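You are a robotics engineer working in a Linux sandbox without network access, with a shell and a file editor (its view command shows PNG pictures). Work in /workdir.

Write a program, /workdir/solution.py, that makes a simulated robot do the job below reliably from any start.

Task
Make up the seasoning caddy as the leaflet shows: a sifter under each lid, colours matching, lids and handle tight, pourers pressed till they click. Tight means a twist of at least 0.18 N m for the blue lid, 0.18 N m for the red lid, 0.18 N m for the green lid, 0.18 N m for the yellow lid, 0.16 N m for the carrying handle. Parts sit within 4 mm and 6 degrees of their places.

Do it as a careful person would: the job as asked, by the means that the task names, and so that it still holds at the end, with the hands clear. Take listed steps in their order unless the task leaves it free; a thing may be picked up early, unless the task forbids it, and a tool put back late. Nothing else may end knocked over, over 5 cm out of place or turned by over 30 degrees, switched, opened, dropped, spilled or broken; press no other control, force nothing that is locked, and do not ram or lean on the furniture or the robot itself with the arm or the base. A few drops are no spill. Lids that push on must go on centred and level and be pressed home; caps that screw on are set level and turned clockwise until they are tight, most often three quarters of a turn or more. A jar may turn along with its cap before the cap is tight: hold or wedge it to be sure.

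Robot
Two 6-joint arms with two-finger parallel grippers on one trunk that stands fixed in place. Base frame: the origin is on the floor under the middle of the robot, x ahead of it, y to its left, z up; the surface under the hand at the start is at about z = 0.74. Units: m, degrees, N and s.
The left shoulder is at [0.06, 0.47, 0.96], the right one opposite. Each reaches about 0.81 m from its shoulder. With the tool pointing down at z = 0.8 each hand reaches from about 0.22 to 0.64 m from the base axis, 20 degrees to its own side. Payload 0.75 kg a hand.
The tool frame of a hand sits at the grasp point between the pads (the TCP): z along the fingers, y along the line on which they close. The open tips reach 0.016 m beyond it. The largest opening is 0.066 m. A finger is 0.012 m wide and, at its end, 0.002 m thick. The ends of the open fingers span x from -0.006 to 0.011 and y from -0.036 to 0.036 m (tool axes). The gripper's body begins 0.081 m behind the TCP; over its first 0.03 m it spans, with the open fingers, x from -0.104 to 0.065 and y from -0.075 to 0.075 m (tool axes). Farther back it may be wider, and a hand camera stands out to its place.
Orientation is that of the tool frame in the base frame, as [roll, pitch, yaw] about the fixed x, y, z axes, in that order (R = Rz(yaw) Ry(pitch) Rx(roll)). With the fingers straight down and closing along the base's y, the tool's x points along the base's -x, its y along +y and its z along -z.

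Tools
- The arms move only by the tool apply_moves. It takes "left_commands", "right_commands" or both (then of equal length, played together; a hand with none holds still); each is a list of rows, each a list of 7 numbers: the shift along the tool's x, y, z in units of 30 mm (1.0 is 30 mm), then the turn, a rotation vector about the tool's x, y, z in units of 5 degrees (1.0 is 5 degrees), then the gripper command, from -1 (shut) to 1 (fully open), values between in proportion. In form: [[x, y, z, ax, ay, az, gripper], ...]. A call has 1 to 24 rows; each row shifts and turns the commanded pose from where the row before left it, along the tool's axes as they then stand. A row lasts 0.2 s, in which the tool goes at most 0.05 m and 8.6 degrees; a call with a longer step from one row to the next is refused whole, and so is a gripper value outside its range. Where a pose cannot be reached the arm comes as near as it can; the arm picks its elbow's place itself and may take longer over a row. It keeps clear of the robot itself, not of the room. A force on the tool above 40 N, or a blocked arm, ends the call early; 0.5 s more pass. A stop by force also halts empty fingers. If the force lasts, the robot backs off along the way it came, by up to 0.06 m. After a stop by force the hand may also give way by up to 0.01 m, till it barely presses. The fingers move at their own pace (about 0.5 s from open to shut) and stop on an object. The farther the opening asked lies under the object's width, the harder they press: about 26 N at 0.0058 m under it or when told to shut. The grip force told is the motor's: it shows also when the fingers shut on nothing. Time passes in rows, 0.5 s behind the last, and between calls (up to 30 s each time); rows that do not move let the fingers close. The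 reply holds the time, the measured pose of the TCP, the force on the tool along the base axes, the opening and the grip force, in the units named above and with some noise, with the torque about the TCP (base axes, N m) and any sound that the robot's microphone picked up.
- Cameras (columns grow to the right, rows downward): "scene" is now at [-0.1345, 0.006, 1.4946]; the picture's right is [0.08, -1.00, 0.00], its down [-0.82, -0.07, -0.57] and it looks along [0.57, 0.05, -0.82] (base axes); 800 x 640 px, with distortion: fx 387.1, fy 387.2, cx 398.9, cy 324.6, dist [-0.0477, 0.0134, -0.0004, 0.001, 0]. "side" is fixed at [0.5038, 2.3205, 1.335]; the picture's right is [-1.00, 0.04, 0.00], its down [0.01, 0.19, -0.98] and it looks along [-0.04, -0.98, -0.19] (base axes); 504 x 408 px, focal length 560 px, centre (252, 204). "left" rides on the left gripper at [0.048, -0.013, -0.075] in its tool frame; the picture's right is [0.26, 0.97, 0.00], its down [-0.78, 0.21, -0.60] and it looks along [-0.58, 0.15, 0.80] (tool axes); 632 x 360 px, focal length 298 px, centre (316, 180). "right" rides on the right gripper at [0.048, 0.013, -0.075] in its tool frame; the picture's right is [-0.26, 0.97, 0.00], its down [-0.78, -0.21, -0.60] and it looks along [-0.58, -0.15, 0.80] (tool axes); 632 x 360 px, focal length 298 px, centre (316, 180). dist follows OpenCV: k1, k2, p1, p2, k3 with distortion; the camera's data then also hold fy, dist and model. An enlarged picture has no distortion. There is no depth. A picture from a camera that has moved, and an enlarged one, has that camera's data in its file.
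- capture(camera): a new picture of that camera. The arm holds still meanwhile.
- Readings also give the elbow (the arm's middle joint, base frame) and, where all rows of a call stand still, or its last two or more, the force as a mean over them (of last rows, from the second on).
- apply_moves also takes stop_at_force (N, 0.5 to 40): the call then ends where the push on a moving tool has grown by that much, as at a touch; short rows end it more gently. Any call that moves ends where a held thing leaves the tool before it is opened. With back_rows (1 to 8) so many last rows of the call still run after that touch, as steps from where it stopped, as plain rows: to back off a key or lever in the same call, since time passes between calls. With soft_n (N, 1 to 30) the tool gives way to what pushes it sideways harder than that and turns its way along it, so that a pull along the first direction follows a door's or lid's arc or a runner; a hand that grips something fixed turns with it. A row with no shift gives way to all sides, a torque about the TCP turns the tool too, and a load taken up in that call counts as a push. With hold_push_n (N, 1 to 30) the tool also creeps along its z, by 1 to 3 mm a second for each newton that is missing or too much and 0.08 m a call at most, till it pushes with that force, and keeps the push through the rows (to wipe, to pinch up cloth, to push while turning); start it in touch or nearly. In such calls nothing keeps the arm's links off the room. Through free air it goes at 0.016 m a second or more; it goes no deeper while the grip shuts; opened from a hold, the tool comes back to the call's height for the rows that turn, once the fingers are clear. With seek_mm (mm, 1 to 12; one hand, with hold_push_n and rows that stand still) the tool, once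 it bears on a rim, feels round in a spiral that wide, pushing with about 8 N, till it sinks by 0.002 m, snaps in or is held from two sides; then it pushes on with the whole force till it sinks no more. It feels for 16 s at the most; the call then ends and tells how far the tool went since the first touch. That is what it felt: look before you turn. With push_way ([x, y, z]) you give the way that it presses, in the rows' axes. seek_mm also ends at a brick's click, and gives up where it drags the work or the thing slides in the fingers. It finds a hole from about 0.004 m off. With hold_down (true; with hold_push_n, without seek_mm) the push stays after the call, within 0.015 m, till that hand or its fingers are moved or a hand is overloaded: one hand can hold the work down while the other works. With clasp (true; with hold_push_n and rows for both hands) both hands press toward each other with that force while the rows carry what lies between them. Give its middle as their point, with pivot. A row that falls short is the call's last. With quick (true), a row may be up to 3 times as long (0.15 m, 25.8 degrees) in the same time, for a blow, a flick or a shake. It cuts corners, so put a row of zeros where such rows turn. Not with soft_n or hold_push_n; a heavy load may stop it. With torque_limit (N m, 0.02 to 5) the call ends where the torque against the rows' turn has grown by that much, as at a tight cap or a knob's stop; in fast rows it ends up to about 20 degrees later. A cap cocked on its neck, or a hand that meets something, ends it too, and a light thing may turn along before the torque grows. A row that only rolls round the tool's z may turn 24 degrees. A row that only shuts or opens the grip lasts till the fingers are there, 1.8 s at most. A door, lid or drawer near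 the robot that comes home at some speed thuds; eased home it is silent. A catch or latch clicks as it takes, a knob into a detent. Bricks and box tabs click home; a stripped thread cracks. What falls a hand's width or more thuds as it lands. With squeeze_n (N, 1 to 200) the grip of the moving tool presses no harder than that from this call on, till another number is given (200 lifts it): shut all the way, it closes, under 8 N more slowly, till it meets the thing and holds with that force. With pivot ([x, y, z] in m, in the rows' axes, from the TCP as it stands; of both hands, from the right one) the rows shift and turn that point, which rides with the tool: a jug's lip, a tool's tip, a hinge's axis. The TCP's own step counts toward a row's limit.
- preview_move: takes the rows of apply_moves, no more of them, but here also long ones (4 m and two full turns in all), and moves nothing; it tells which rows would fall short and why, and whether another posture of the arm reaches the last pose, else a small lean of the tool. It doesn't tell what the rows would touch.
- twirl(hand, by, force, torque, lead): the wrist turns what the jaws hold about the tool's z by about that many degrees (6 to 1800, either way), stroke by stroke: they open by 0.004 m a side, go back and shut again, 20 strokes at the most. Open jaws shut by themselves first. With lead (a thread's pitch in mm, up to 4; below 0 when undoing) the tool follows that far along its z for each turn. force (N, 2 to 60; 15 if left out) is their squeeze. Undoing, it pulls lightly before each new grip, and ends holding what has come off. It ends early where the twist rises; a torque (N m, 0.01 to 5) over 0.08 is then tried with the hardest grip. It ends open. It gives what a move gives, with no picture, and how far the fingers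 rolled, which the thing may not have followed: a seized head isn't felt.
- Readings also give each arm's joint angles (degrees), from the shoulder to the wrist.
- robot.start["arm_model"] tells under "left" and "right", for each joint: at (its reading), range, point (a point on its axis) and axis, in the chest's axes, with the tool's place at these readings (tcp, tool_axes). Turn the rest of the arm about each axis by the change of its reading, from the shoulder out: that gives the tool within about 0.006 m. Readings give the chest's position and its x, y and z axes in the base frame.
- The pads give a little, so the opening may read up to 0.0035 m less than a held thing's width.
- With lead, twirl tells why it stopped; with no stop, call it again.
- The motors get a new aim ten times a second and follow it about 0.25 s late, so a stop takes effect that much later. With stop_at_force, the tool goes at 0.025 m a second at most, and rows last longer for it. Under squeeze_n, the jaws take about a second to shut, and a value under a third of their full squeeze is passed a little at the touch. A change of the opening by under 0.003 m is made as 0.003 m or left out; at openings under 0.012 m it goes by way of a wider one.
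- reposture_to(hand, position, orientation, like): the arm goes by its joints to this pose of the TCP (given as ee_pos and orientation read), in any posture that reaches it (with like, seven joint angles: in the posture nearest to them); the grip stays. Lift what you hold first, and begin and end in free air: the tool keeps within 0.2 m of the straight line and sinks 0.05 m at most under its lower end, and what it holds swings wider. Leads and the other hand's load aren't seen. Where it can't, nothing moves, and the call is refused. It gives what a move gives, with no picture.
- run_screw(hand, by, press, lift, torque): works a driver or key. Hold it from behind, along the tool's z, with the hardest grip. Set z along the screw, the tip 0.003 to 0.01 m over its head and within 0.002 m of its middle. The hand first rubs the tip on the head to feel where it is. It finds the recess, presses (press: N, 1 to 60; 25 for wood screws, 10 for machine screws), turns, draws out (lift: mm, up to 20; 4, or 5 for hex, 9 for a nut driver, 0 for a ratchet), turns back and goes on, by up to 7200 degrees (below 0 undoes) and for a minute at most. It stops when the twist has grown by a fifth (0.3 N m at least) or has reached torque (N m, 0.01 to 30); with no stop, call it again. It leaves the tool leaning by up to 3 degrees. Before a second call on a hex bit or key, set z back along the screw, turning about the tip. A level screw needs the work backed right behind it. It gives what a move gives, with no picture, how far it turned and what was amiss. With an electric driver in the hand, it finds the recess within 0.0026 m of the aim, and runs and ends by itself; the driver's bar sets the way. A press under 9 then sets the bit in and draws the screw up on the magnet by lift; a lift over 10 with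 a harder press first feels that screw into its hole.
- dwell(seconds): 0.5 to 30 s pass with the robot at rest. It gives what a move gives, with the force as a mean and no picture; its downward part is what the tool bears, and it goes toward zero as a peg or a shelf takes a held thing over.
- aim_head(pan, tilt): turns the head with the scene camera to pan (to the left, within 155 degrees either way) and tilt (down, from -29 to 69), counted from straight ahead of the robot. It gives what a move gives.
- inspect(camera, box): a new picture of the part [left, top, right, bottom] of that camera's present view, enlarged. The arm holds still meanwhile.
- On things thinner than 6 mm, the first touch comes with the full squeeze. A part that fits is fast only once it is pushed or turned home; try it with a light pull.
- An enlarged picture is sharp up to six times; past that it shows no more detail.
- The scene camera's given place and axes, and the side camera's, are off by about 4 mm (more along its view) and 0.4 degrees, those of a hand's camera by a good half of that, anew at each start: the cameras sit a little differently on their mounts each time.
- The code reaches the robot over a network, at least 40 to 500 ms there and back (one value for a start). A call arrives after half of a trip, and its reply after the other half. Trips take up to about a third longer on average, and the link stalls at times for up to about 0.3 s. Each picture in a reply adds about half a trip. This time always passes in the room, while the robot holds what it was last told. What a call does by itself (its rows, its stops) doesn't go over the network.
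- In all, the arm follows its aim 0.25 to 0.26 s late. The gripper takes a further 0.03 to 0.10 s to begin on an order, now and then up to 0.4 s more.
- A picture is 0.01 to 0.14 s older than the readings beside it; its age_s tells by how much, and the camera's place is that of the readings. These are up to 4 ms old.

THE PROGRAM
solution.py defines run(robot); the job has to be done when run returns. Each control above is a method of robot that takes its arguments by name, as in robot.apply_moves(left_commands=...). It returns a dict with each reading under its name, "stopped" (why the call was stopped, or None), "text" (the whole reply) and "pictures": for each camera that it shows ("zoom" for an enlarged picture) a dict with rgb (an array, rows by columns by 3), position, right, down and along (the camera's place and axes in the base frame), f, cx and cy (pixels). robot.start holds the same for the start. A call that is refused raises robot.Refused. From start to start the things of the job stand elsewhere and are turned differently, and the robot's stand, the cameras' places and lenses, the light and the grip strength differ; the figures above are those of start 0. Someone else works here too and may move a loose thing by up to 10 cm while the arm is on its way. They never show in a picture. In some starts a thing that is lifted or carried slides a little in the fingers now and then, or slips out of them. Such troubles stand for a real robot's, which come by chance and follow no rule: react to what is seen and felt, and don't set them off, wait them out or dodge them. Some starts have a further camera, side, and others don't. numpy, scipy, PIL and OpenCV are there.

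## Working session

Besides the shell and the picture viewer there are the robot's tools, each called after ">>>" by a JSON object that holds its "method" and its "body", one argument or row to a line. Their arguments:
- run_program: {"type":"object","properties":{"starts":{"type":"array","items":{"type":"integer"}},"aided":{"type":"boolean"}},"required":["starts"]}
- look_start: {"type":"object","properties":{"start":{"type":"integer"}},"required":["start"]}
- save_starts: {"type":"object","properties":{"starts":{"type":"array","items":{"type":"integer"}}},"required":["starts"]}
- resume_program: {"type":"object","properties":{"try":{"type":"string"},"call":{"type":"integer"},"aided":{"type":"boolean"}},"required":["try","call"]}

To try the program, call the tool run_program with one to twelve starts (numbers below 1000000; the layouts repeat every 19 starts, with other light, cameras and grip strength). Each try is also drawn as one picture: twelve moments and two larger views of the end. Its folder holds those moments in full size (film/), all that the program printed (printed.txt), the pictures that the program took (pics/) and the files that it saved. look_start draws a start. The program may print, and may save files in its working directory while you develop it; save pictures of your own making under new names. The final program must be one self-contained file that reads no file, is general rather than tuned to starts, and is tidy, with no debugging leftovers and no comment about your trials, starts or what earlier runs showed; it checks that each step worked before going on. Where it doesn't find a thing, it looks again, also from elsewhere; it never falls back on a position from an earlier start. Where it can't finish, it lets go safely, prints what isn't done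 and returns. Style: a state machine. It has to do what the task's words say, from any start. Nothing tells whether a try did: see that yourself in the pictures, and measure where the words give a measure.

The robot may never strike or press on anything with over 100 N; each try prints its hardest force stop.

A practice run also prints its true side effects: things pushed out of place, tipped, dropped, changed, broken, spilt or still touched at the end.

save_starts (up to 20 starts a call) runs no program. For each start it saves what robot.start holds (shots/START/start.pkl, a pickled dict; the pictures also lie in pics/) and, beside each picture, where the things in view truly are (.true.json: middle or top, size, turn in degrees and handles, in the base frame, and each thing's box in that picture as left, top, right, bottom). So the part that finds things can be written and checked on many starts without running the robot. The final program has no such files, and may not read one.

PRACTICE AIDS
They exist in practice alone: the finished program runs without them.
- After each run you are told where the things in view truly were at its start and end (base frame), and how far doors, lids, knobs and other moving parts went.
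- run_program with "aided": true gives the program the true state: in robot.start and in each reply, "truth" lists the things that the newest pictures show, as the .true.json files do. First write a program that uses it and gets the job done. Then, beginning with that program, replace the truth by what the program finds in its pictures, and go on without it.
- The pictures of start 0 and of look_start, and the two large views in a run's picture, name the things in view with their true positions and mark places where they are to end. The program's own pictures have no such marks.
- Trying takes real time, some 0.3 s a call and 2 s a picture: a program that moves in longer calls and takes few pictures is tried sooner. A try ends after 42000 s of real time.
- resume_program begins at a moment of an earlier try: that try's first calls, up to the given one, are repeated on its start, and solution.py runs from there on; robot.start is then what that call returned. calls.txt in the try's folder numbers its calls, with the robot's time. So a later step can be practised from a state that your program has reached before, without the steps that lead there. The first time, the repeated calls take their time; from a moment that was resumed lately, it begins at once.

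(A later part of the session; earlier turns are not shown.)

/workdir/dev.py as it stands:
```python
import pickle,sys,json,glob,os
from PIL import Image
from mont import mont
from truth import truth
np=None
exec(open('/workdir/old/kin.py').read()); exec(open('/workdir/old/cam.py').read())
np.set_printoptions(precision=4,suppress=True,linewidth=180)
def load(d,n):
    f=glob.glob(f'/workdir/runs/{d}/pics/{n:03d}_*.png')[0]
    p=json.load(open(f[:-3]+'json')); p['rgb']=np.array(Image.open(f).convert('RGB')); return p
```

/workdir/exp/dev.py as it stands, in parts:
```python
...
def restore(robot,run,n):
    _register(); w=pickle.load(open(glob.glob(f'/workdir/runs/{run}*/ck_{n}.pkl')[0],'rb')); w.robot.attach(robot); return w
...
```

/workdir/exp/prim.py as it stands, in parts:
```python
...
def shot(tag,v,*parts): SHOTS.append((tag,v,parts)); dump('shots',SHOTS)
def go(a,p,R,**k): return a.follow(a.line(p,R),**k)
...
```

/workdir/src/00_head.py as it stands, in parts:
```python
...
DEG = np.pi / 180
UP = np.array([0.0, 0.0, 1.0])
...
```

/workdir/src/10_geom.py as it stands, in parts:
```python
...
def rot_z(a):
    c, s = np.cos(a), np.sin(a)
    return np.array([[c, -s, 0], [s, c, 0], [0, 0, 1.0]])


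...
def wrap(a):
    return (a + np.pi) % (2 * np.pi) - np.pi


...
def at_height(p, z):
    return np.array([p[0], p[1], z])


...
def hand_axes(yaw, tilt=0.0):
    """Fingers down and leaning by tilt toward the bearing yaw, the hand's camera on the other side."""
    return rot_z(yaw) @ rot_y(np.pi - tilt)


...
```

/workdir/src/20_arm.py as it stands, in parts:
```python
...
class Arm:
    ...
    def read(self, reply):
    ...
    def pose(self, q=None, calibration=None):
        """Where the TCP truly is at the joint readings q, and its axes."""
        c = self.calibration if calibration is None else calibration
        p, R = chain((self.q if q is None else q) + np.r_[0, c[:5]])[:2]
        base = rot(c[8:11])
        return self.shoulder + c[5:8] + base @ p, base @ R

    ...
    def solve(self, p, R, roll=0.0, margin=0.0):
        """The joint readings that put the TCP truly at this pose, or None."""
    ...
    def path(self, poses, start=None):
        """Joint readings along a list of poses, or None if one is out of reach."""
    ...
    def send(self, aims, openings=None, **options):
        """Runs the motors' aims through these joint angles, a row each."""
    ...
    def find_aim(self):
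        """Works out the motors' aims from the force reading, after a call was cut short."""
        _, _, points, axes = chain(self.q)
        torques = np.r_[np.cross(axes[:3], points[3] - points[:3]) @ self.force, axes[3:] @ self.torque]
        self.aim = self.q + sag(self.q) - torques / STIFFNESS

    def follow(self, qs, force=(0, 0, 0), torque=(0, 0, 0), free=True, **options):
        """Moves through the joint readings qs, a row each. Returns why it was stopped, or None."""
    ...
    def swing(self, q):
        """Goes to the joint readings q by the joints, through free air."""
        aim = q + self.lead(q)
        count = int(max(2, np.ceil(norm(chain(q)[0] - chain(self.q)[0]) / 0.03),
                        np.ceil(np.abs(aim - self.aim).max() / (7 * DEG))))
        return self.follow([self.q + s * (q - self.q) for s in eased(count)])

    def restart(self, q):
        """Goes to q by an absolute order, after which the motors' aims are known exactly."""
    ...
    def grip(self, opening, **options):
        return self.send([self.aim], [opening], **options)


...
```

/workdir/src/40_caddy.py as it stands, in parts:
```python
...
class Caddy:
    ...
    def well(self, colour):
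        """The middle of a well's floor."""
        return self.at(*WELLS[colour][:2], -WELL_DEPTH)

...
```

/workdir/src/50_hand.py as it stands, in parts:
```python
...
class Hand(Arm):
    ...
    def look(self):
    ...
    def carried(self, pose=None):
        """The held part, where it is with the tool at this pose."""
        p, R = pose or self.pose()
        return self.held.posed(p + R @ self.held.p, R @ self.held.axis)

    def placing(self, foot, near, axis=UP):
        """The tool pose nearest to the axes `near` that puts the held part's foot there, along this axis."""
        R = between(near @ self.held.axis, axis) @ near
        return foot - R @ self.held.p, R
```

```bash
cd /workdir && cat src/50_hand.py exp/dev.py exp/base.py exp/prim.py exp/e8.py exp/e9.py build.py shw.py; cat dv.py
```

```text
# ---------------------------------------------------------------- hands

def box(xs, ys, zs, step=0.012):
    """Points that fill the faces of a box."""
    axes = [np.linspace(a, b, int(np.ceil((b - a) / step)) + 1) for a, b in (xs, ys, zs)]
    points = np.array(list(itertools.product(*axes)))
    return points[np.any((points == points.min(0)) | (points == points.max(0)), 1)]


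TIP = 0.016
FINGER_X = 0.0025
# A finger's sections from its tip up: height over the tip, half its width, and its thickness.
FINGER = np.array([[0.0, 0.0052, 0.002], [0.052, 0.0215, 0.019], [0.063, 0.031, 0.023], [0.095, 0.024, 0.023]])
BODY = np.vstack([box((-0.036, 0.036), (-0.076, 0.076), (-0.104, -0.077)),
                  box((-0.03, 0.03), (-0.03, 0.03), (-0.23, -0.104)),
                  box((-0.118, -0.03), (-0.028, 0.028), (-0.14, -0.088)),
                  box((0.036, 0.067), (-0.027, 0.027), (-0.097, -0.071))])


def finger_points(opening, side):
    """Points on the edges and faces of one finger, in the tool frame."""
    heights = np.r_[np.arange(0, 0.03, 0.003), np.arange(0.03, FINGER[-1, 0], 0.008)]
    half, thick = (np.interp(heights, FINGER[:, 0], FINGER[:, k]) for k in (1, 2))
    return np.vstack([np.stack([FINGER_X + x * half, side * (opening / 2 + y * thick), TIP - heights], 1)
                      for x in (-1, 0, 1) for y in (0, 1)])


def hand_points(opening):
    return np.vstack([finger_points(opening, 1), finger_points(opening, -1), BODY])


class Hand(Arm):
    """An arm with its camera."""

    def __init__(self, robot, name):
        super().__init__(robot, name)
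        self.gain = None
        self.sightings = []
        self.held = None
        self.picture_offset = self.pose_in(robot.start["pictures"][name])[0] - chain(self.q)[0]
        self.rest = self.solve(np.array([0.22, -0.66 * self.side, 1.05]), hand_axes(-50 * DEG * self.side))

    def pose_in(self, picture):
        """The tool's pose from the shoulder, as the motors told it when the picture was taken."""
        view = View(picture)
        R = view.R @ self.lens_axes.T
        return view.p - R @ self.lens - self.shoulder, R

    def look(self):
        picture = self.robot.capture(camera=self.name)["pictures"][self.name]
        p, R = self.pose_in(picture)
        q = inverse(p - self.picture_offset, R, self.q[5])
        self.q = self.q if q is None else q
        if self.gain is None:
            self.gain = ROOM_GREY / np.percentile(picture["rgb"].reshape(-1, 3), 60, axis=0)
        view = View(picture, self.camera(), self.gain)
        p, R = self.pose()
        for side in (1, -1):
            points = finger_points(self.width, side)
            view.hide(p + points[points[:, 2] > -0.03] @ R.T, 4)
            view.hide(p + points[(points[:, 2] < -0.02) & (points[:, 2] > -0.06)] @ R.T, 4)
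        return view

    def sighting_poses(self, caddy, count):
        """Joint readings from which the camera sees the caddy, as unlike one another as can be."""
        random = np.random.default_rng(0)
        corners = caddy.place(np.array([[x, y, 0] for x in (-0.11, 0.11) for y in (-0.05, 0.05)]))
        lens, axes = self.mount()
        body = hand_points(OPEN)[::7]
        toward = bearing(caddy.p - self.shoulder)
        options = []
        for _ in range(6000):
            way, tilt, roll = random.uniform([-1.5, -10 * DEG, -1.6], [1.5, 35 * DEG, 1.6])
            R = hand_axes(toward + way, tilt) @ rot_z(roll)
            sight = unit((R @ axes) @ [*random.uniform([-0.35, -0.25], [0.35, 0.1]), 1])
            p = caddy.p - random.uniform(0.24, 0.42) * sight - R @ lens
            points = p + body @ R.T
            if p[2] < 0.92 or p[2] > 1.08 or p[0] < 0.25 or points[:, 0].max() > caddy.p[0] + 0.08:
                continue
            q = self.solve(p, R, margin=8 * DEG)
            if q is not None and abs(q[3]) < 60 * DEG:
                def rays(c):
                    place, turn = self.camera(q, c)
                    return (unit(corners - place) @ turn).ravel()
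                c = self.calibration
                options.append((q, np.stack([rays(c + step) - rays(c) for step in np.diag(CALIBRATION_SPREAD)], 1)))
                if len(options) == 120:
                    break
        info, chosen = 1e-6 * np.eye(len(CALIBRATION_SPREAD)), []
        for _ in range(min(count, len(options))):
            q, J = options.pop(int(np.argmax([np.linalg.slogdet(info + J.T @ J)[1] for _, J in options])))
            info += J.T @ J
            chosen.append(q)
        tour = [self.q]
        while chosen:
            tour.append(chosen.pop(int(np.argmin([np.abs(q - tour[-1]).max() for q in chosen]))))
        return tour[1:]

    def sight(self, caddy):
        """Adds a view of the caddy, whose place is known, to the calibration. False if it is not made out."""
        view = self.look()
        for _ in range(1 if self.sightings else 2):
            seen, _ = search_caddy(view, caddy.p, 0.08, caddy.yaw + np.arange(-12, 13, 2) * DEG)
            if not self.sightings:
                self.gain = WOOD / seen.colour(view)
                view.rgb = view.raw * np.float32(self.gain)
        view = view.moved(np.r_[0, 0, caddy.yaw - seen.yaw, caddy.p - seen.p], seen.p)
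        view, edges, share = register(view, caddy)
        if share < 0.6 or len(edges[0]) < 120:
            return False
        self.sightings.append((self.q, view, edges))
        self.refit()
        return True

    def refit(self):
        """Fits the calibration to all sightings. Returns the scatter that is left, in pixels."""
        def residual(c):
            data = []
            for q, view, edges in self.sightings:
                view.p, view.R = self.camera(q, c)
                data.append(misfit(view, *edges))
            return np.concatenate(data), 3 * c / CALIBRATION_SPREAD
        self.calibration = gauss_newton(residual, self.calibration, 3)[0]
        return residual(self.calibration)[0].std()

    def take(self, part):
        """Notes that the fingers hold this part, as it stands now."""
        p, R = self.pose()
        self.held = part.posed((part.p - p) @ R, part.axis @ R)

    def carried(self, pose=None):
        """The held part, where it is with the tool at this pose."""
        p, R = pose or self.pose()
        return self.held.posed(p + R @ self.held.p, R @ self.held.axis)

    def placing(self, foot, near, axis=UP):
        """The tool pose nearest to the axes `near` that puts the held part's foot there, along this axis."""
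        R = between(near @ self.held.axis, axis) @ near
        return foot - R @ self.held.p, R
import pickle, time, sys, types, os, glob
from PIL import Image
np.set_printoptions(precision=4,suppress=True,linewidth=200)
class Proxy:
    def __init__(s,robot): s.attach(robot); s.n=0; s.start=dict(robot.start)
    def attach(s,robot): s.__dict__['robot']=robot; s.Refused=robot.Refused
    def __getstate__(s): return dict(n=s.n,start={k:v for k,v in s.start.items() if k!='pictures'})
    def __setstate__(s,d): s.__dict__.update(d)
    def __getattr__(s,name):
        f=getattr(s.__dict__['robot'],name)
        def call(**k):
            s.n+=1; r=f(**k); s.last=r; return r
        return call
def _register():
    m=types.ModuleType(__name__); m.__dict__.update(globals()); sys.modules[__name__]=m
def checkpoint(w,name=''):
    _register(); pickle.dump(w,open(f'ck_{w.robot.n}.pkl','wb')); print('checkpoint',w.robot.n,name)
def restore(robot,run,n):
    _register(); w=pickle.load(open(glob.glob(f'/workdir/runs/{run}*/ck_{n}.pkl')[0],'rb')); w.robot.attach(robot); return w
def dump(name,obj):
    _register(); pickle.dump(obj,open(name+'.pkl','wb'))
def zoom(robot,scene,points):
    px=scene.project(points)
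    return robot.inspect(camera='scene',box=[*np.maximum(px.min(0),0).tolist(),*np.minimum(px.max(0),scene.size).tolist()])['pictures']['zoom']
class W: pass
def setup(robot,names=('left','right'),count=8):
    w=W(); w.robot=robot=Proxy(robot)
    w.hands={h:Hand(robot,h) for h in ('left','right')}
    for a in w.hands.values(): a.restart(a.rest)
    robot.aim_head(pan=8,tilt=50)
    pic=robot.capture(camera='scene')['pictures']['scene']; w.truth=robot.last.get('truth')
    v=View(pic,gain=ROOM_GREY/np.median(pic['rgb'].reshape(-1,3),0))
    cad,sc=search_caddy(v,np.array([.47,.07]),0.25,np.arange(0,360,3)*DEG)
    w.gain=WOOD/cad.colour(v)
    z=View(zoom(robot,v,cad.place(box((-.17,.17),(-.095,.095),(-.02,.02),1))),gain=w.gain)
    cad,sh=fit_caddy([z],cad,(0.008,0.006,0.004,0.002))
    z2,e,sh2=register(z,cad)
    w.fix=np.r_[rot_vector(z2.R@z.R.T),z2.p-z.p]; w.scene_raw=v; w.caddy=w.caddy0=cad
    print('caddy',cad.p,cad.yaw/DEG,sc,sh2)
    for h in names:
        a=w.hands[h]
        for q in a.sighting_poses(cad,count):
            a.swing(q); ok=a.sight(cad)
            if not ok: print('sight failed',q/DEG)
        print(h,len(a.sightings),'scatter %.2f'%a.refit(),a.calibration[:5]/DEG,a.calibration[5:8]*1e3,a.calibration[8:11]/DEG,a.calibration[11:14]*1e3,a.calibration[14:]/DEG)
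        a.swing(a.rest)
    return w
def scene_zoom(w,points):
    z=View(zoom(w.robot,w.scene_raw,points),gain=w.gain)
    z.p=z.p+w.fix[3:]; z.R=rot(w.fix[:3])@z.R
    return z
def true_at(w,name,k=0):
    """truth of the last scene picture, in my frame"""
    T=w.truth; c=[t for t in T if 'caddy' in t['name']][0]; t=[t for t in T if t['name']==name][k]
    return at_height(w.caddy0.p+rot_z(w.caddy0.yaw-c['yaw']*DEG)@(np.array(t['centre'])-c['centre']),t['foot_top_z'][0])
SHOTS=[]
def shot(tag,v,*parts): SHOTS.append((tag,v,parts)); dump('shots',SHOTS)
def go(a,p,R,**k): return a.follow(a.line(p,R),**k)
def over(a,p,R,z=.94):
    go(a,at_height(a.pose()[0],max(z,a.pose()[0][2])),None); a.swing(a.solve(at_height(p,z),R,0)); go(a,p,R)
def truth_now(w,*names):
    T=w.robot.capture(camera='scene')['truth']
    for t in T:
        if any(n in t['name'] for n in names): print('   truth',t['name'],t['centre'],t['yaw'],t['tilt'],{k:v for k,v in t.items() if k not in('name','centre','yaw','tilt','size','box','foot_top_z')})
def pick(w,a,part,h,R,width,hover=.04,zg=.008,squeeze=200):
    G=np.array([FINGER_X,0,zg]); a.opening=min(OPEN,width+.014)
    over(a,part.at(h)-R@G+hover*UP,R)
    v=a.look(); part,sh,n=fit_part([v],part,np.diag([.005,.005,.001]),np.eye(3)*.001); shot('pre',v,part)
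    p=part.at(h)-R@G
    go(a,p+.012*UP,R); go(a,p,R); print('at grasp err',((a.pose()[0]-p)*1e3).round(1))
    v=a.look(); part,sh,n=fit_part([v],part,np.diag([.002,.002,.0005]),np.eye(3)*.001); shot('down',v,part)
    a.grip(0,squeeze_n=squeeze); a.take(part); print('grip',a.width,a.grip_force,'held',a.held.p*1e3,a.held.axis)
    go(a,a.pose()[0]+.04*UP,None); inhand(a); 
def inhand(a,v=None):
    v=v or a.look(); R=a.pose()[1]
    f,sh,n=fit_part([v],a.carried(),R*[.002,.002,.001],R*np.array([1,1,.01])*DEG); a.take(f); shot('held',v,f); print('  in hand',a.held.p*1e3,a.held.axis,round(sh,2),n,a.width); return v
def lower(a,foot,R,heights,**k):
    for dz in heights:
        p,R=a.placing(foot+dz*UP,R); st=go(a,p,R,free=dz>0.001,**k); c=a.carried()
        print('  want %.1f'%(dz*1e3),'foot',((c.p-foot)*1e3).round(1),'axis',(c.axis[:2]/DEG).round(1),'F',a.force,st or '',a.reply.get('sound') or '')
def recaddy(w,a,v,placed=()):
    for part in placed: v.hide(part.hull(),3)
    if a.held: v.hide(a.carried().hull(),3)
    cad,sh=fit_caddy([v],w.caddy); print('  caddy moved',((cad.state-w.caddy.state)*[1e3,1e3,1/DEG]).round(2),round(sh,2)); w.caddy=cad
def release(a,width):
    a.grip(width); a.held=None; go(a,a.pose()[0]+.05*UP,None)
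def run(robot):
    w=setup(robot); checkpoint(w,'calibrated'); robot=w.robot
    L,Rr=w.hands['left'],w.hands['right']
    jar=Part('jar','yellow',true_at(w,'cumin jar')); b=bearing(jar.p-L.shoulder)
    pick(w,L,jar,.04,hand_axes(b+.6),.046,hover=.055)
    foot=w.caddy.well('yellow'); R=hand_axes(bearing(foot-L.shoulder))
    over(L,*L.placing(foot+.05*UP,R),z=.96); v=inhand(L); recaddy(w,L,v); foot=w.caddy.well('yellow')
    checkpoint(w,'jar over well')
    lower(L,foot,R,(.03,.022,.017,.012,.006,.0,-.004)); inhand(L); release(L,.056)
    v=L.look(); jar,sh,n=fit_part([v],jar.posed(foot),np.diag([.002,.002,.002]),np.eye(3)*.001); shot('placed',v,jar); print('jar',(jar.p-foot)*1e3,sh)
    go(L,at_height(L.pose()[0],.95),None); L.swing(L.rest); truth_now(w,'caddy','cumin'); w.jar=jar
    checkpoint(w,'jar in')
    s=Part('sifter','white',true_at(w,'sifter')); b=bearing(s.p-Rr.shoulder)
    pick(w,Rr,s,.006,hand_axes(b+.5),.038,zg=.012)
    R=hand_axes(bearing(foot-Rr.shoulder)); top=foot+.07*UP
    over(Rr,*Rr.placing(top+.03*UP-R[:,0]*-.0,R)); v=inhand(Rr); recaddy(w,Rr,v,[jar]); top=w.caddy.well('yellow')+.07*UP
    checkpoint(w,'sifter over jar')
    lower(Rr,top,R,(.012,.006,.002,-.002,-.006,-.010,-.015)); inhand(Rr); release(Rr,.05); shot('after',Rr.look())
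    go(Rr,at_height(Rr.pose()[0],.95),None); Rr.swing(Rr.rest); truth_now(w,'caddy','cumin','sifter')
    shot('scene',scene_zoom(w,top+box((-.04,.04),(-.04,.04),(-.06,.02),1)))
    checkpoint(w,'sifter on')
def run(robot):
    w=restore(robot,'015',102); robot=w.robot
    L,Rr=w.hands['left'],w.hands['right']; a=Rr
    s=Part('lid','yellow',true_at(w,'yellow lid')); b=bearing(s.p-Rr.shoulder)
    pick(w,Rr,s,.013,hand_axes(b+.9),.047,zg=.008,hover=.045)
    foot=w.caddy.well('yellow'); R=hand_axes(bearing(foot-Rr.shoulder))@rot_z(-80*DEG); top=foot+.074*UP
    over(Rr,*Rr.placing(top+.03*UP,R)); v=inhand(Rr); 
    sf,sh,n=fit_part([v],Part('sifter','white',foot+.064*UP),np.diag([.002,.002,.001]),np.eye(3)*.001); print('sifter',(sf.p-foot)*1e3,sh,n); shot('sifter',v,sf)
    recaddy(w,Rr,v,[w.jar]); top=w.caddy.well('yellow')+.074*UP
    checkpoint(w,'lid over jar')
    lower(Rr,top,R,(.012,.006,.002,-.002,-.006,-.010,-.014,-.018,-.022)); inhand(Rr); truth_now(w,'caddy','cumin','yellow lid')
    checkpoint(w,'lid on jar')
    for k in range(8):
        r=robot.twirl(hand='right',by=90,force=15,torque=.22,lead=3); a.read(r); print(k,r['text'][:400].replace('\n',' | ') if k<1 else (r['stopped'],r['text'].split('\n')[0][:200]),a.pose()[0],a.force,a.torque); truth_now(w,'caddy','cumin','yellow lid')
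    shot('end',a.look())
import sys,glob
src=''.join(open(f).read() for f in sorted(glob.glob('/workdir/src/*.py')))
for f in sys.argv[1:]: src+='\n\n'+open(f).read()
open('/workdir/solution.py','w').write(src.rstrip()+'\n')
compile(src,'solution.py','exec')
from dv import *
S=unpickle(sys.argv[1]+'*/shots.pkl'); sel=eval(sys.argv[2]) if len(sys.argv)>2 else range(len(S)); ims=[]
for k in sel:
    tag,v,parts=S[k]; im=img(v)
    for p in parts:
        for g in p.edges(v.p): dots(im,v.project(g[0]),(0,255,255),1)
        dots(im,p.trace(v,2)[1],(255,0,255),1)
    if im.shape[0]>400: im=cv2.resize(im,None,fx=360/im.shape[0],fy=360/im.shape[0],interpolation=cv2.INTER_AREA)
    else: im=np.ascontiguousarray(im[:,90:540])
    cv2.putText(im,f'{k} {tag}',(4,14),0,.5,(255,255,0),1); ims.append(im)
sheet(ims,cols=4)
import pickle,sys,json,glob,os,time
from PIL import Image
from mont import mont
from truth import truth
for _f in sorted(glob.glob('/workdir/src/*.py')): exec(compile(open(_f).read(),_f,'exec'))
np.set_printoptions(precision=4,suppress=True,linewidth=180)
def load(d,n):
    f=glob.glob(f'/workdir/runs/{d}/pics/{n:03d}_*.png')[0]
    p=json.load(open(f[:-3]+'json')); p['rgb']=np.array(Image.open(f).convert('RGB')); return p
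class Fake:
    def __init__(s,start): s.start=start
def start(i): return pickle.load(open(f'/workdir/shots/{i}/start.pkl','rb'))
def dots(im,px,col=(255,0,255),r=0):
    for u in np.asarray(px).reshape(-1,2):
        if np.all(np.abs(u)<5000): cv2.circle(im,(int(round(u[0])),int(round(u[1]))),r,col,-1)
    return im

import types
def unpickle(path):
    m=types.ModuleType('<run_path>'); g=dict(globals())
    for f in ('exp/dev.py','exp/base.py'): exec(open('/workdir/'+f).read(),g)
    m.__dict__.update(g); sys.modules['<run_path>']=m
    return pickle.load(open(glob.glob('/workdir/runs/'+path)[0],'rb'))
def sheet(ims,out='tmp/a.png',cols=3):
    h=max(i.shape[0] for i in ims); w=max(i.shape[1] for i in ims)
    ims=[np.pad(np.clip(i,0,255).astype(np.uint8),((0,h-i.shape[0]),(0,w-i.shape[1]),(0,0))) for i in ims]
    ims=ims+[ims[0]*0]*(-len(ims)%cols)
    Image.fromarray(np.vstack([np.hstack(ims[k:k+cols]) for k in range(0,len(ims),cols)])).save(out)
def img(v,k=1): return np.ascontiguousarray(np.clip(v.rgb*k,0,255).astype(np.uint8))
def plane(v,o,u,w,ur,wr,mm=4,k=1,grid=10):
    """resample view on the plane o+a*u+b*w (mm ranges), with a grid"""
    a=np.arange(ur[0],ur[1],1/mm); b=np.arange(wr[1],wr[0],-1/mm)
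    P=o+(a[None,:,None]*u+b[:,None,None]*w)*1e-3
    im=np.ascontiguousarray(np.clip(sample(v.rgb,v.project(P))*k,0,255).astype(np.uint8))
    for x in range(-300,300,grid):
        for y in range(-300,300,grid):
            c=(int(round((x-ur[0])*mm)),int(round((wr[1]-y)*mm))); cv2.circle(im,c,2 if x==0 or y==0 else 1,(255,0,255) if (x%50 and y%50) else (0,255,255),-1)
    return im
def overlay(v,part,half=None,size=360,reach=3):
    c=v.project(part.at(part.height/2)); half=half or int(v.scale(part.p)*max(.045,part.height*.62)); k=size/(2*half)
    M=np.array([[k,0,size/2-k*c[0]],[0,k,size/2-k*c[1]]]); im=cv2.warpAffine(img(v),M,(size,size),flags=cv2.INTER_CUBIC)
    T=lambda px: px*k+M[:,2]
    for g in part.edges(v.p): dots(im,T(v.project(g[0])),(0,255,255),1)
    dots(im,T(part.trace(v,reach)[1]),(255,0,255),1)
    return im
```

```bash
cd /workdir && cat runs/016_start0/printed.txt | cut -c1-260; ls runs/016_start0; cat runs/016_start0/calls.txt | tail -40 | cut -c1-150
```

```text
at grasp err [-1.1 -0.8 -0.6]
grip 0.0459 25.6 held [ 2.0775  0.6294 19.9315] [ 0.001   0.0003 -1.    ]
  in hand [ 2.0299 -0.0863 19.6025] [-0.0009  0.0008 -1.    ] 0.88 37 0.0459
  in hand [ 2.0405 -0.173  20.1941] [-0.0026 -0.0001 -1.    ] 0.98 41 0.0459
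sifter [ 1.1945 -0.9317 63.9213] 0.2692307692307692 14
  caddy moved [-0.01  0.01 -0.12] 0.8
checkpoint 116 lid over jar
  want 12.0 foot [ 1.4  0.5 13.1] axis [-0.   0.2] F [0.8 2.1 3. ]  
  want 6.0 foot [0.4 0.5 7.1] axis [ 0.1 -0.1] F [ 7.7 14.  -1.7]  
  want 2.0 foot [ 1.9 -0.3  2.7] axis [-0.4 -0.2] F [2.5 2.4 2.4]  
  want -2.0 foot [ 0.1 -0.3 -1.1] axis [ 0.1 -0. ] F [-3.8 -7.2  1. ]  
  want -6.0 foot [ 0.4  0.6 -4.4] axis [-0.1 -0.4] F [1.4 2.3 3.2]  
  want -10.0 foot [-0.3 -0.5 -9.6] axis [0.1 0.1] F [-3.3 -5.2  0.9]  
  want -14.0 foot [  1.    0.1 -13.3] axis [-0.2 -0.1] F [0.1 0.  3.2]  
  want -18.0 foot [  0.9  -0.1 -14.3] axis [-0.2  0. ] F [0.7 0.2 7. ]  
  want -22.0 foot [  1.2   0.8 -14.8] axis [-0.2 -0.3] F [ 2.9  2.8 11.8]  
  in hand [ 2.2657 -0.012  19.7111] [-0.0001 -0.     -1.    ] 0.93 39 0.0459
   truth bamboo caddy [0.448, -0.01, 0.761] -170.0 0 {}
   truth cumin jar [0.337, 0.01, 0.787] -171.0 0 {}
   truth yellow lid [0.337, 0.01, 0.824] 168.0 0 {}
checkpoint 127 lid on jar
0 t: 221.8 | left_ee_pos: [0.217, 0.657, 1.0492] | left_orientation: [-179.9, 0.8, -129.3] | left_force: [-0.4, 0.5, 0.0] | left_mean force: [0.59, 0.37, -0.24] | left_ft_torque: [-0.01, 0.02, 0.0] | left_grip_width: 0.0559 | left_grip_force: 0.1 | left_joint 
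   truth bamboo caddy [0.448, -0.01, 0.761] -170.0 0 {}
   truth cumin jar [0.337, 0.011, 0.787] -172.0 0 {}
   truth yellow lid [0.337, 0.011, 0.824] 79.0 0 {}
1 (None, 't: 231.1') [0.3315 0.0112 0.8204] [1.3 2.6 1.9] [-0.04 -0.03  0.07]
   truth bamboo caddy [0.449, -0.009, 0.761] -171.0 0 {}
   truth cumin jar [0.335, 0.012, 0.787] 161.0 0 {}
   truth yellow lid [0.335, 0.012, 0.823] -10.0 0 {}
2 ('the force on the tool changed by as much as was asked; the commanded pose is now the measured one', 't: 270.9') [0.3283 0.009  0.8143] [ 4.5  6.4 -3.1] [ 0.03 -0.09 -0.01]
   truth bamboo caddy [0.449, -0.009, 0.761] -171.0 0 {}
   truth cumin jar [0.337, 0.012, 0.787] 118.0 0 {}
   truth yellow lid [0.337, 0.012, 0.823] -58.0 0 {}
3 ('the arm has no room for the strokes', 't: 327.6') [0.3287 0.0064 0.7878] [3.6 7.9 1.4] [-0.24  0.04 -0.01]
   truth bamboo caddy [0.449, -0.009, 0.761] -171.0 0 {}
   truth cumin jar [0.337, 0.013, 0.787] 117.0 0 {}
   truth yellow lid [0.337, 0.013, 0.823] -59.0 0 {}
4 ('the arm has no room for the strokes', 't: 384.4') [0.3318 0.0088 0.7844] [4.  8.2 1.5] [-0.2  -0.01  0.09]
   truth bamboo caddy [0.449, -0.009, 0.761] -171.0 0 {}
   truth cumin jar [0.338, 0.011, 0.787] 113.0 0 {}
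   truth yellow lid [0.338, 0.011, 0.823] -63.0 0 {}
5 ('the arm has no room for the strokes', 't: 440.1') [0.3364 0.0128 0.8016] [ 6.8 10.9  5.7] [-0.26 -0.05  0.  ]
   truth bamboo caddy [0.451, -0.009, 0.761] -171.0 0 {}
   truth cumin jar [0.34, 0.011, 0.787] 111.0 0 {}
   truth yellow lid [0.34, 0.011, 0.823] -65.0 0 {}
6 ('the force on the tool changed by as much as was asked; the commanded pose is now the measured one', 't: 464.3') [0.3384 0.0103 0.7946] [ 5.9  9.7 -2.2] [ 0.03 -0.09 -0.01]
   truth bamboo caddy [0.451, -0.009, 0.761] -171.0 0 {}
   truth cumin jar [0.34, 0.011, 0.787] 111.0 0 {}
   truth yellow lid [0.34, 0.011, 0.823] -65.0 0 {}
7 ('the arm has no room for the strokes', 't: 520.6') [0.3406 0.0122 0.7964] [3.5 4.4 3.6] [-0.09  0.02  0.09]
   truth bamboo caddy [0.455, -0.011, 0.761] -171.0 0 {}
   truth cumin jar [0.344, 0.009, 0.787] 108.0 0 {}
   truth yellow lid [0.344, 0.009, 0.823] -68.0 0 {}
calls.txt
ck_116.pkl
ck_127.pkl
film
film.png
pics
printed.txt
shots.pkl
solution.py
105 189.7 s apply_moves
106 190.0 s capture
107 191.3 s apply_moves
108 192.3 s apply_moves
109 192.6 s capture
110 194.4 s apply_moves
111 195.6 s apply_moves
112 195.8 s capture
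113 198.2 s apply_moves
114 202.6 s apply_moves
115 203.9 s apply_moves
116 204.2 s capture
117 205.4 s apply_moves
118 206.4 s apply_moves
119 207.4 s apply_moves
120 208.3 s apply_moves
121 209.3 s apply_moves
122 210.3 s apply_moves
123 211.2 s apply_moves
124 212.2 s apply_moves
125 213.2 s apply_moves
126 213.4 s capture
127 213.9 s capture
128 221.8 s twirl
129 222.0 s capture
130 231.1 s twirl
131 231.3 s capture
132 270.9 s twirl
133 271.1 s capture
134 327.6 s twirl
135 327.8 s capture
136 384.4 s twirl
137 384.7 s capture
138 440.1 s twirl
139 440.4 s capture
140 464.3 s twirl
141 464.5 s capture
142 520.6 s twirl
143 520.9 s capture
144 521.4 s capture
```

```bash
cd /workdir && cat > exp/e10.py <<'E'
def yaws(w):
    T=w.robot.capture(camera='scene')['truth']; g=lambda n:[t for t in T if n in t['name']][0]
    return g('caddy')['yaw'],g('cumin')['yaw'],g('yellow lid')['yaw'],g('yellow lid')['centre'][2],g('caddy')['centre'][:2]
def run(robot):
    w=restore(robot,'016',127); robot=w.robot
    a=w.hands['right']; c=a.carried(); foot=at_height(w.caddy.well('yellow'),c.p[2]); R0=a.pose()[1]
    ang=0
    for F,da in [(10,30),(10,30),(10,30),(10,20),(10,20),(10,10),(10,10),(10,10),(10,10),(20,10),(20,10),(20,10),(28,10),(28,10),(28,10)]:
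        angs=np.linspace(ang,ang+da,int(da/6)+2)[1:]; ang+=da
        qs=a.path([a.placing(foot,R0@rot_z(t*DEG)) for t in angs])
        st=a.follow(qs,force=(0,0,-F),free=False)
        y=yaws(w)
        print(F,ang,'q6 %.1f lag %.2f'%(a.q[5]/DEG,(a.aim-a.q)[5]/DEG),'T',a.torque[2],'F',a.force,((a.carried().p-foot)*1e3).round(1),y[:4],'rel',wrap((y[2]-y[1])*DEG)//DEG,st or '',a.reply.get('sound') or '')
    print(a.reply.keys())
    shot('end',a.look())
E
python3 build.py exp/dev.py exp/base.py exp/prim.py exp/e10.py
```

```text
(no output)
```

>>> {"method": "resume_program", "body": {
  "try": "016_start0",
  "call": 127,
  "aided": true
}}

```text
start 0: the program ran to its end; ended at 242 s after 31 calls; force stops 0; side effects: caddy jar3 is still touched; caddy lid3 is still touched; picture: runs/017_start0/film.png
truly, at the start (base frame, m): bamboo caddy middle [0.448, -0.01, 0.761], turned -170.0 degrees; salt jar middle [0.466, 0.286, 0.779], turned 54.0 degrees; sifter middle [0.468, -0.296, 0.749], turned -125.0 degrees; chilli jar middle [0.309, 0.276, 0.775], turned -66.0 degrees; sifter middle [0.37, -0.37, 0.749], turned 69.0 degrees; pepper jar middle [0.398, 0.29, 0.779], turned -90.0 degrees; sifter middle [0.372, -0.442, 0.749], turned 88.0 degrees; cumin jar middle [0.488, 0.375, 0.779], turned -90.0 degrees; sifter middle [0.328, -0.295, 0.745], turned 90.0 degrees; soy cruet middle [0.555, 0.277, 0.796], turned 126.0 degrees; vinegar cruet middle [0.561, 0.371, 0.796], turned -94.0 degrees; toothpick holder middle [0.555, 0.214, 0.774], turned -81.0 degrees; blue lid middle [0.592, -0.358, 0.755], turned -87.0 degrees; red lid middle [0.573, -0.435, 0.755], turned -90.0 degrees; green lid middle [0.488, -0.435, 0.755], turned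 -90.0 degrees; yellow lid middle [0.515, -0.372, 0.755], turned 86.0 degrees
truly, at the end (base frame, m): bamboo caddy middle [0.448, -0.011, 0.761], turned -170.0 degrees; salt jar middle [0.466, 0.286, 0.779], turned 54.0 degrees; sifter middle [0.334, 0.007, 0.821], turned -135.0 degrees; chilli jar middle [0.309, 0.276, 0.775], turned -66.0 degrees; sifter middle [0.37, -0.37, 0.749], turned 69.0 degrees; pepper jar middle [0.398, 0.29, 0.779], turned -90.0 degrees; sifter middle [0.372, -0.442, 0.749], turned 88.0 degrees; cumin jar middle [0.334, 0.007, 0.787], turned 156.0 degrees; sifter middle [0.328, -0.295, 0.745], turned 90.0 degrees; soy cruet middle [0.555, 0.277, 0.796], turned 126.0 degrees; vinegar cruet middle [0.561, 0.371, 0.796], turned -94.0 degrees; toothpick holder middle [0.555, 0.214, 0.774], turned -81.0 degrees; blue lid middle [0.592, -0.358, 0.755], turned -87.0 degrees; red lid middle [0.573, -0.435, 0.755], turned -90.0 degrees; green lid middle [0.488, -0.435, 0.755], turned -90.0 degrees; yellow lid middle [0.334, 0.007, 0.823], turned -65.0 degrees
10 30 q6 -47.7 lag 0.46 T 0.12 F [-3.9 -7.1 17. ] [ 1.1  0.1 -1.1] (-170.0, -172.0, 132.0, 0.824) rel -56.0  
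10 60 q6 -17.8 lag 0.46 T 0.09 F [-4.1 -6.8 16.9] [ 1.1 -0.2 -1.5] (-170.0, -172.0, 102.0, 0.824) rel -86.0  
10 90 q6 11.8 lag 0.74 T 0.16 F [2.7 3.3 9.4] [ 1.2 -0.4 -1.6] (-170.0, -173.0, 72.0, 0.823) rel -115.0  
10 110 q6 31.9 lag 0.57 T 0.15 F [ 2.5  3.3 10. ] [ 0.3 -1.1 -1.6] (-170.0, -174.0, 52.0, 0.823) rel -135.0  
10 130 q6 52.1 lag 0.31 T 0.09 F [ 6.7 10.9 11.2] [-0.  -1.1 -2. ] (-170.0, -174.0, 31.0, 0.823) rel -156.0  
10 140 q6 61.7 lag 0.69 T 0.17 F [ -4.9 -10.1   7.2] [-0.4 -1.3 -1.9] (-170.0, -175.0, 22.0, 0.823) rel -163.0  
10 150 q6 71.7 lag 0.67 T 0.13 F [-0.7 -3.5  8.5] [-1.  -1.4 -1.9] (-170.0, -177.0, 12.0, 0.823) rel -171.0  
10 160 q6 81.6 lag 0.76 T 0.18 F [ 3.4  6.7 10.9] [-1.1 -1.4 -2. ] (-170.0, -177.0, 2.0, 0.823) rel 179.0  
10 170 q6 91.5 lag 0.86 T 0.17 F [ 4.3  7.6 11.7] [-1.2 -1.  -2.2] (-170.0, -178.0, -8.0, 0.823) rel 170.0  
20 180 q6 101.5 lag 0.86 T 0.11 F [ 6.1 10.  22. ] [-1.5 -1.7 -7.7] (-170.0, -178.0, -17.0, 0.823) rel 161.0  
20 190 q6 111.6 lag 0.77 T 0.06 F [ 2.7  2.2 18.5] [-1.7 -2.3 -8.4] (-170.0, -178.0, -27.0, 0.823) rel 150.0  
20 200 q6 121.9 lag 0.49 T 0.06 F [ 9.3 15.9 20.9] [-1.6 -2.1 -9.9] (-170.0, -179.0, -37.0, 0.823) rel 142.0  
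28 210 q6 131.6 lag 0.81 T 0.25 F [ 4.7  7.  24.6] [ -1.5  -4.3 -18. ] (-170.0, 176.0, -45.0, 0.823) rel 139.0  
28 220 q6 141.6 lag 0.84 T 0.28 F [ 1.  -2.1 23.4] [ -1.6  -4.4 -18. ] (-170.0, 166.0, -55.0, 0.823) rel 139.0  
28 230 q6 151.3 lag 1.18 T 0.39 F [ 3.4  1.8 25. ] [ -1.9  -4.3 -18.1] (-170.0, 156.0, -65.0, 0.823) rel 139.0  
dict_keys(['stopped', 'text', 't', 'left_ee_pos', 'left_orientation', 'left_force', 'left_ft_torque', 'left_grip_width', 'left_grip_force', 'left_joint angles', 'left_elbow', 'right_ee_pos', 'right_orientation', 'right_force', 'right_ft_torque', 'right_grip_width', 'right_grip_force', 'right_joint angles', 'right_elbow', "right joints allow a turn about the tool's z of", 'chest position', 'chest axes', 'head pan, tilt', 'truth', 'pictures'])
```

```bash
cd /workdir && cat > exp/e11.py <<'E'
def yaws(w):
    T=w.robot.capture(camera='scene')['truth']; g=lambda n:[t for t in T if n in t['name']][0]
    return g('caddy')['yaw'],g('cumin')['yaw'],g('yellow lid')['yaw'],g('yellow lid')['centre'][2]
def regrip(a,p,q6):
    a.grip(.058); R=hand_axes(0); q=a.solve(p+.003*UP,R,0); q[5]=q6; a.swing(q); q=a.solve(p,a.pose(q)[1],q6); a.follow([q]); a.grip(0)
    print('regrip',((a.pose()[0]-p)*1e3).round(1),a.width); return q
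def run(robot):
    w=restore(robot,'016',127); robot=w.robot
    a=w.hands['right']; c=a.carried(); p=at_height(w.caddy.well('yellow'),c.p[2]+.022)
    q=regrip(a,p,-160*DEG); y0=yaws(w); F=12
    a.follow([q],force=(0,0,-F),free=False)
    for k in range(16):
        if a.q[5]>145*DEG: q=regrip(a,p,-160*DEG); a.follow([q],force=(0,0,-F),free=False)
        da=60 if k<3 else 20
        st=a.send([a.aim+np.r_[0,0,0,0,0,t*DEG] for t in np.arange(4,da+1,4)],torque_limit=.2)
        T=[a.torque@a.pose()[1][:,2]]; lag=(a.aim-a.q)[5]/DEG; Fz=a.force[2]
        for _ in range(2): a.read(robot.dwell(seconds=.5)); T.append(a.torque@a.pose()[1][:,2])
        y=yaws(w)
        print(k,'q6 %.1f lag %.2f'%(a.q[5]/DEG,lag),'T',np.round(T,2),'Fz',Fz,((a.pose()[0]-p)*1e3).round(1),y,'rel',wrap((y[2]-y[1])*DEG)//DEG,(st or '')[:30],a.reply.get('sound') or '')
        if st: q[5]=a.q[5]; a.follow([q],force=(0,0,-F),free=False)
    shot('end',a.look())
E
python3 build.py exp/dev.py exp/base.py exp/prim.py exp/e11.py
```

```text
(no output)
```

>>> {"method": "resume_program", "body": {
  "try": "016_start0",
  "call": 127,
  "aided": true
}}

```text
start 0: the program ran to its end; ended at 329 s after 78 calls; force stops 0; side effects: caddy lid3 is still touched; picture: runs/018_start0/film.png
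truly, at the start (base frame, m): bamboo caddy middle [0.448, -0.01, 0.761], turned -170.0 degrees; salt jar middle [0.466, 0.286, 0.779], turned 54.0 degrees; sifter middle [0.468, -0.296, 0.749], turned -125.0 degrees; chilli jar middle [0.309, 0.276, 0.775], turned -66.0 degrees; sifter middle [0.37, -0.37, 0.749], turned 69.0 degrees; pepper jar middle [0.398, 0.29, 0.779], turned -90.0 degrees; sifter middle [0.372, -0.442, 0.749], turned 88.0 degrees; cumin jar middle [0.488, 0.375, 0.779], turned -90.0 degrees; sifter middle [0.328, -0.295, 0.745], turned 90.0 degrees; soy cruet middle [0.555, 0.277, 0.796], turned 126.0 degrees; vinegar cruet middle [0.561, 0.371, 0.796], turned -94.0 degrees; toothpick holder middle [0.555, 0.214, 0.774], turned -81.0 degrees; blue lid middle [0.592, -0.358, 0.755], turned -87.0 degrees; red lid middle [0.573, -0.435, 0.755], turned -90.0 degrees; green lid middle [0.488, -0.435, 0.755], turned -90.0 degrees; yellow lid middle [0.515, -0.372, 0.755], turned 86.0 degrees
truly, at the end (base frame, m): bamboo caddy middle [0.448, -0.01, 0.761], turned -171.0 degrees; salt jar middle [0.466, 0.286, 0.779], turned 54.0 degrees; chilli jar middle [0.309, 0.276, 0.775], turned -66.0 degrees; sifter middle [0.37, -0.37, 0.749], turned 69.0 degrees; pepper jar middle [0.398, 0.29, 0.779], turned -90.0 degrees; sifter middle [0.372, -0.442, 0.749], turned 88.0 degrees; cumin jar middle [0.335, 0.01, 0.787], turned -178.0 degrees; sifter middle [0.328, -0.295, 0.745], turned 90.0 degrees; soy cruet middle [0.555, 0.277, 0.796], turned 126.0 degrees; vinegar cruet middle [0.561, 0.371, 0.796], turned -94.0 degrees; toothpick holder middle [0.555, 0.214, 0.774], turned -81.0 degrees; blue lid middle [0.592, -0.358, 0.755], turned -87.0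 degrees; red lid middle [0.573, -0.435, 0.755], turned -90.0 degrees; green lid middle [0.488, -0.435, 0.755], turned -90.0 degrees; yellow lid middle [0.334, 0.01, 0.821], turned 88.0 degrees; black pourer middle [0.438, 0.195, 0.757], turned -103.0 degrees
regrip [-0.7  0.9 -0.5] 0.0455
0 q6 -100.3 lag 0.70 T [-0.13 -0.09 -0.08] Fz 15.0 [-0.2  0.8 -2.1] (-171.0, -172.0, 103.0, 0.824) rel -86.0  
1 q6 -40.3 lag 0.50 T [-0.08 -0.07 -0.09] Fz 14.9 [ 0.   0.6 -2.5] (-171.0, -173.0, 43.0, 0.823) rel -144.0  
2 q6 19.6 lag 0.60 T [-0.13 -0.09 -0.09] Fz 12.9 [-0.2  0.1 -3. ] (-171.0, -174.0, -17.0, 0.823) rel 157.0  
3 q6 39.6 lag 0.60 T [-0.1  -0.1  -0.11] Fz 14.4 [-0.4 -0.4 -3.3] (-171.0, -174.0, -37.0, 0.823) rel 137.0  
4 q6 59.8 lag 0.50 T [-0.11 -0.1  -0.06] Fz 13.9 [-0.5 -0.7 -3.6] (-171.0, -175.0, -57.0, 0.822) rel 117.0  
5 q6 79.8 lag 0.60 T [-0.08 -0.1  -0.13] Fz 13.6 [-0.4 -0.8 -3.8] (-171.0, -175.0, -77.0, 0.822) rel 98.0  
6 q6 99.6 lag 0.60 T [-0.09 -0.1  -0.05] Fz 14.3 [-0.5 -1.1 -4.1] (-171.0, -175.0, -96.0, 0.822) rel 78.0  
7 q6 119.7 lag 0.50 T [-0.1  -0.1  -0.04] Fz 16.6 [-0.5 -1.2 -4.3] (-171.0, -176.0, -116.0, 0.822) rel 59.0  
8 q6 139.4 lag 0.80 T [-0.09 -0.1  -0.1 ] Fz 13.9 [-0.6 -1.3 -4.4] (-171.0, -176.0, -136.0, 0.822) rel 40.0  
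9 q6 159.6 lag 0.80 T [-0.13 -0.04 -0.04] Fz 12.9 [-0.6 -1.3 -4.7] (-171.0, -176.0, -156.0, 0.822) rel 20.0  
regrip [ 0.1 -0.4  1.2] 0.0459
10 q6 -140.6 lag 1.04 T [-0.16 -0.11 -0.13] Fz 19.0 [ 0.7 -0.6 -5.2] (-171.0, -177.0, -172.0, 0.821) rel 4.0  
11 q6 -120.3 lag 0.94 T [-0.06 -0.05 -0.08] Fz 20.2 [ 0.6 -0.7 -5.8] (-171.0, -177.0, 168.0, 0.821) rel -15.0  
12 q6 -100.3 lag 0.74 T [-0.11 -0.09 -0.12] Fz 20.2 [ 0.5 -0.7 -6.2] (-171.0, -177.0, 148.0, 0.821) rel -36.0  
13 q6 -80.3 lag 0.74 T [-0.09 -0.11 -0.09] Fz 18.8 [-0.1 -1.1 -6.5] (-171.0, -178.0, 128.0, 0.821) rel -54.0  
14 q6 -60.2 lag 0.64 T [-0.13 -0.08 -0.04] Fz 18.4 [-0.5 -1.2 -6.9] (-171.0, -178.0, 108.0, 0.821) rel -74.0  
15 q6 -40.2 lag 0.64 T [-0.13 -0.08 -0.09] Fz 18.2 [-1.1 -1.3 -7.4] (-171.0, -178.0, 88.0, 0.821) rel -95.0
```

```bash
cd /workdir && tail -3 runs/018_start0/calls.txt; cat > exp/e12.py <<'E'
def yaws(w):
    T=w.robot.capture(camera='scene')['truth']; g=lambda n:[t for t in T if n in t['name']][0]
    return g('caddy')['yaw'],g('cumin')['yaw'],g('yellow lid')['yaw'],g('yellow lid')['centre'][2]
def heard(a): return [l for l in a.reply['text'].split('\n') if not l.startswith(('left','right','t:','chest','head','truth'))]
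def regrip(a,p,q6):
    a.grip(.058); R=hand_axes(0); q=a.solve(p+.003*UP,R,0); q[5]=q6; a.swing(q); q=a.solve(p,a.pose(q)[1],q6); a.follow([q]); a.grip(0)
    print('regrip',((a.pose()[0]-p)*1e3).round(1),a.width); return q
def run(robot):
    w=restore(robot,'016',127); 
    a=w.hands['right']; c=a.carried(); p=at_height(w.caddy.well('yellow'),c.p[2]+.019)
    a.read(robot.start); a.find_aim(); robot=w.robot
    a.grip(.058); go(a,p+.04*UP,None); a.restart(a.solve(p+.04*UP,a.pose()[1],a.q[5]))
    q=regrip(a,p,-160*DEG); y0=yaws(w); F=12
    a.follow([q],force=(0,0,-F),free=False)
    for k in range(14):
        da=20
        st=a.send([a.aim+np.r_[0,0,0,0,0,t*DEG] for t in np.arange(2,da+1,2)],torque_limit=.2)
        T=[a.torque@a.pose()[1][:,2]]; lag=(a.aim-a.q)[5]/DEG; Fz=a.force[2]; h=heard(a)
        for _ in range(2): a.read(robot.dwell(seconds=.5)); T.append(a.torque@a.pose()[1][:,2])
        y=yaws(w)
        print(k,'q6 %.1f lag %.2f'%(a.q[5]/DEG,lag),'T',np.round(T,2),'Fz',Fz,((a.pose()[0]-p)*1e3).round(1),y,'rel',wrap((y[2]-y[1])*DEG)//DEG,(st or '')[:30],str(h)[:100])
        if st: q[5]=a.q[5]; a.follow([q],force=(0,0,-F),free=False)
    shot('end',a.look())
E
python3 build.py exp/dev.py exp/base.py exp/prim.py exp/e12.py
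```

```text
203 327.6 s dwell
204 327.8 s capture
205 328.2 s capture
```

>>> {"method": "resume_program", "body": {
  "try": "018_start0",
  "call": 203,
  "aided": true
}}

```text
start 0: the program ran to its end; ended at 425 s after 67 calls; force stops 0; side effects: caddy lid3 is still touched; picture: runs/019_start0/film.png
truly, at the start (base frame, m): bamboo caddy middle [0.448, -0.01, 0.761], turned -170.0 degrees; salt jar middle [0.466, 0.286, 0.779], turned 54.0 degrees; sifter middle [0.468, -0.296, 0.749], turned -125.0 degrees; chilli jar middle [0.309, 0.276, 0.775], turned -66.0 degrees; sifter middle [0.37, -0.37, 0.749], turned 69.0 degrees; pepper jar middle [0.398, 0.29, 0.779], turned -90.0 degrees; sifter middle [0.372, -0.442, 0.749], turned 88.0 degrees; cumin jar middle [0.488, 0.375, 0.779], turned -90.0 degrees; sifter middle [0.328, -0.295, 0.745], turned 90.0 degrees; soy cruet middle [0.555, 0.277, 0.796], turned 126.0 degrees; vinegar cruet middle [0.561, 0.371, 0.796], turned -94.0 degrees; toothpick holder middle [0.555, 0.214, 0.774], turned -81.0 degrees; blue lid middle [0.592, -0.358, 0.755], turned -87.0 degrees; red lid middle [0.573, -0.435, 0.755], turned -90.0 degrees; green lid middle [0.488, -0.435, 0.755], turned -90.0 degrees; yellow lid middle [0.515, -0.372, 0.755], turned 86.0 degrees
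truly, at the end (base frame, m): bamboo caddy middle [0.448, -0.01, 0.761], turned -171.0 degrees; salt jar middle [0.466, 0.286, 0.779], turned 54.0 degrees; chilli jar middle [0.309, 0.276, 0.775], turned -66.0 degrees; sifter middle [0.37, -0.37, 0.749], turned 69.0 degrees; pepper jar middle [0.398, 0.29, 0.779], turned -90.0 degrees; sifter middle [0.372, -0.442, 0.749], turned 88.0 degrees; cumin jar middle [0.335, 0.008, 0.787], turned 176.0 degrees; sifter middle [0.328, -0.295, 0.745], turned 90.0 degrees; soy cruet middle [0.555, 0.277, 0.796], turned 126.0 degrees; vinegar cruet middle [0.561, 0.371, 0.796], turned -94.0 degrees; toothpick holder middle [0.555, 0.214, 0.774], turned -81.0 degrees; blue lid middle [0.592, -0.358, 0.755], turned -87.0 degrees; red lid middle [0.573, -0.435, 0.755], turned -90.0 degrees; green lid middle [0.488, -0.435, 0.755], turned -90.0 degrees; yellow lid middle [0.335, 0.008, 0.818], turned 168.0 degrees; black pourer middle [0.438, 0.195, 0.757], turned -103.0 degrees
regrip [-0.1  0.  -0.5] 0.0459
0 q6 -140.0 lag 0.20 T [-0.09 -0.11 -0.06] Fz 13.0 [-0.5 -0.3 -1. ] (-171.0, -179.0, 68.0, 0.82) rel -113.0  []
1 q6 -120.2 lag 0.40 T [-0.14 -0.12 -0.13] Fz 15.6 [-0.6 -0.4 -1.2] (-171.0, -179.0, 48.0, 0.82) rel -133.0  []
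2 q6 -100.5 lag 0.70 T [-0.17 -0.11 -0.14] Fz 15.3 [-0.8 -0.5 -1.4] (-171.0, -180.0, 29.0, 0.82) rel -151.0  []
3 q6 -80.2 lag 0.30 T [-0.13 -0.09 -0.12] Fz 15.2 [-0.8 -0.7 -1.6] (-171.0, 180.0, 8.0, 0.82) rel -173.0  []
4 q6 -60.2 lag 0.30 T [-0.12 -0.07 -0.1 ] Fz 15.8 [-0.9 -0.8 -1.8] (-171.0, 179.0, -12.0, 0.82) rel 168.0  []
5 q6 -40.1 lag 0.30 T [-0.14 -0.07 -0.1 ] Fz 13.9 [-1. -1. -2.] (-171.0, 179.0, -32.0, 0.82) rel 148.0  []
6 q6 -20.4 lag 0.60 T [-0.13 -0.12 -0.1 ] Fz 13.5 [-1.3 -1.4 -2.1] (-171.0, 179.0, -51.0, 0.819) rel 130.0  []
7 q6 -0.2 lag 0.60 T [-0.15 -0.09 -0.11] Fz 13.3 [-1.5 -1.5 -2.4] (-171.0, 178.0, -72.0, 0.819) rel 109.0  []
8 q6 19.5 lag 0.70 T [-0.15 -0.17 -0.13] Fz 13.5 [-1.6 -1.5 -2.6] (-171.0, 178.0, -91.0, 0.819) rel 90.0  []
9 q6 39.7 lag 0.70 T [-0.14 -0.12 -0.1 ] Fz 13.7 [-1.4 -1.4 -3. ] (-171.0, 177.0, -112.0, 0.819) rel 71.0  []
10 q6 59.7 lag 0.50 T [-0.15 -0.13 -0.13] Fz 11.7 [-1.4 -1.4 -3.3] (-171.0, 177.0, -132.0, 0.819) rel 50.0  []
11 q6 79.8 lag 0.40 T [-0.12 -0.14 -0.13] Fz 14.1 [-1.3 -1.3 -3.5] (-171.0, 176.0, -152.0, 0.819) rel 31.0  []
12 q6 99.6 lag 0.80 T [-0.13 -0.11 -0.12] Fz 12.5 [-1.3 -1.3 -3.5] (-171.0, 176.0, -171.0, 0.818) rel 13.0  []
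13 q6 119.7 lag 0.50 T [-0.13 -0.11 -0.12] Fz 12.1 [-1.2 -1.4 -3.7] (-171.0, 176.0, 168.0, 0.818) rel -9.0  []
```

```bash
cd /workdir && tail -2 runs/019_start0/calls.txt; sed -i 's/c.p\[2\]+.019/c.p[2]+.016/; s/range(14)/range(16)/' exp/e12.py; python3 build.py exp/dev.py exp/base.py exp/prim.py exp/e12.py
```

```text
269 424.2 s capture
270 424.6 s capture
```

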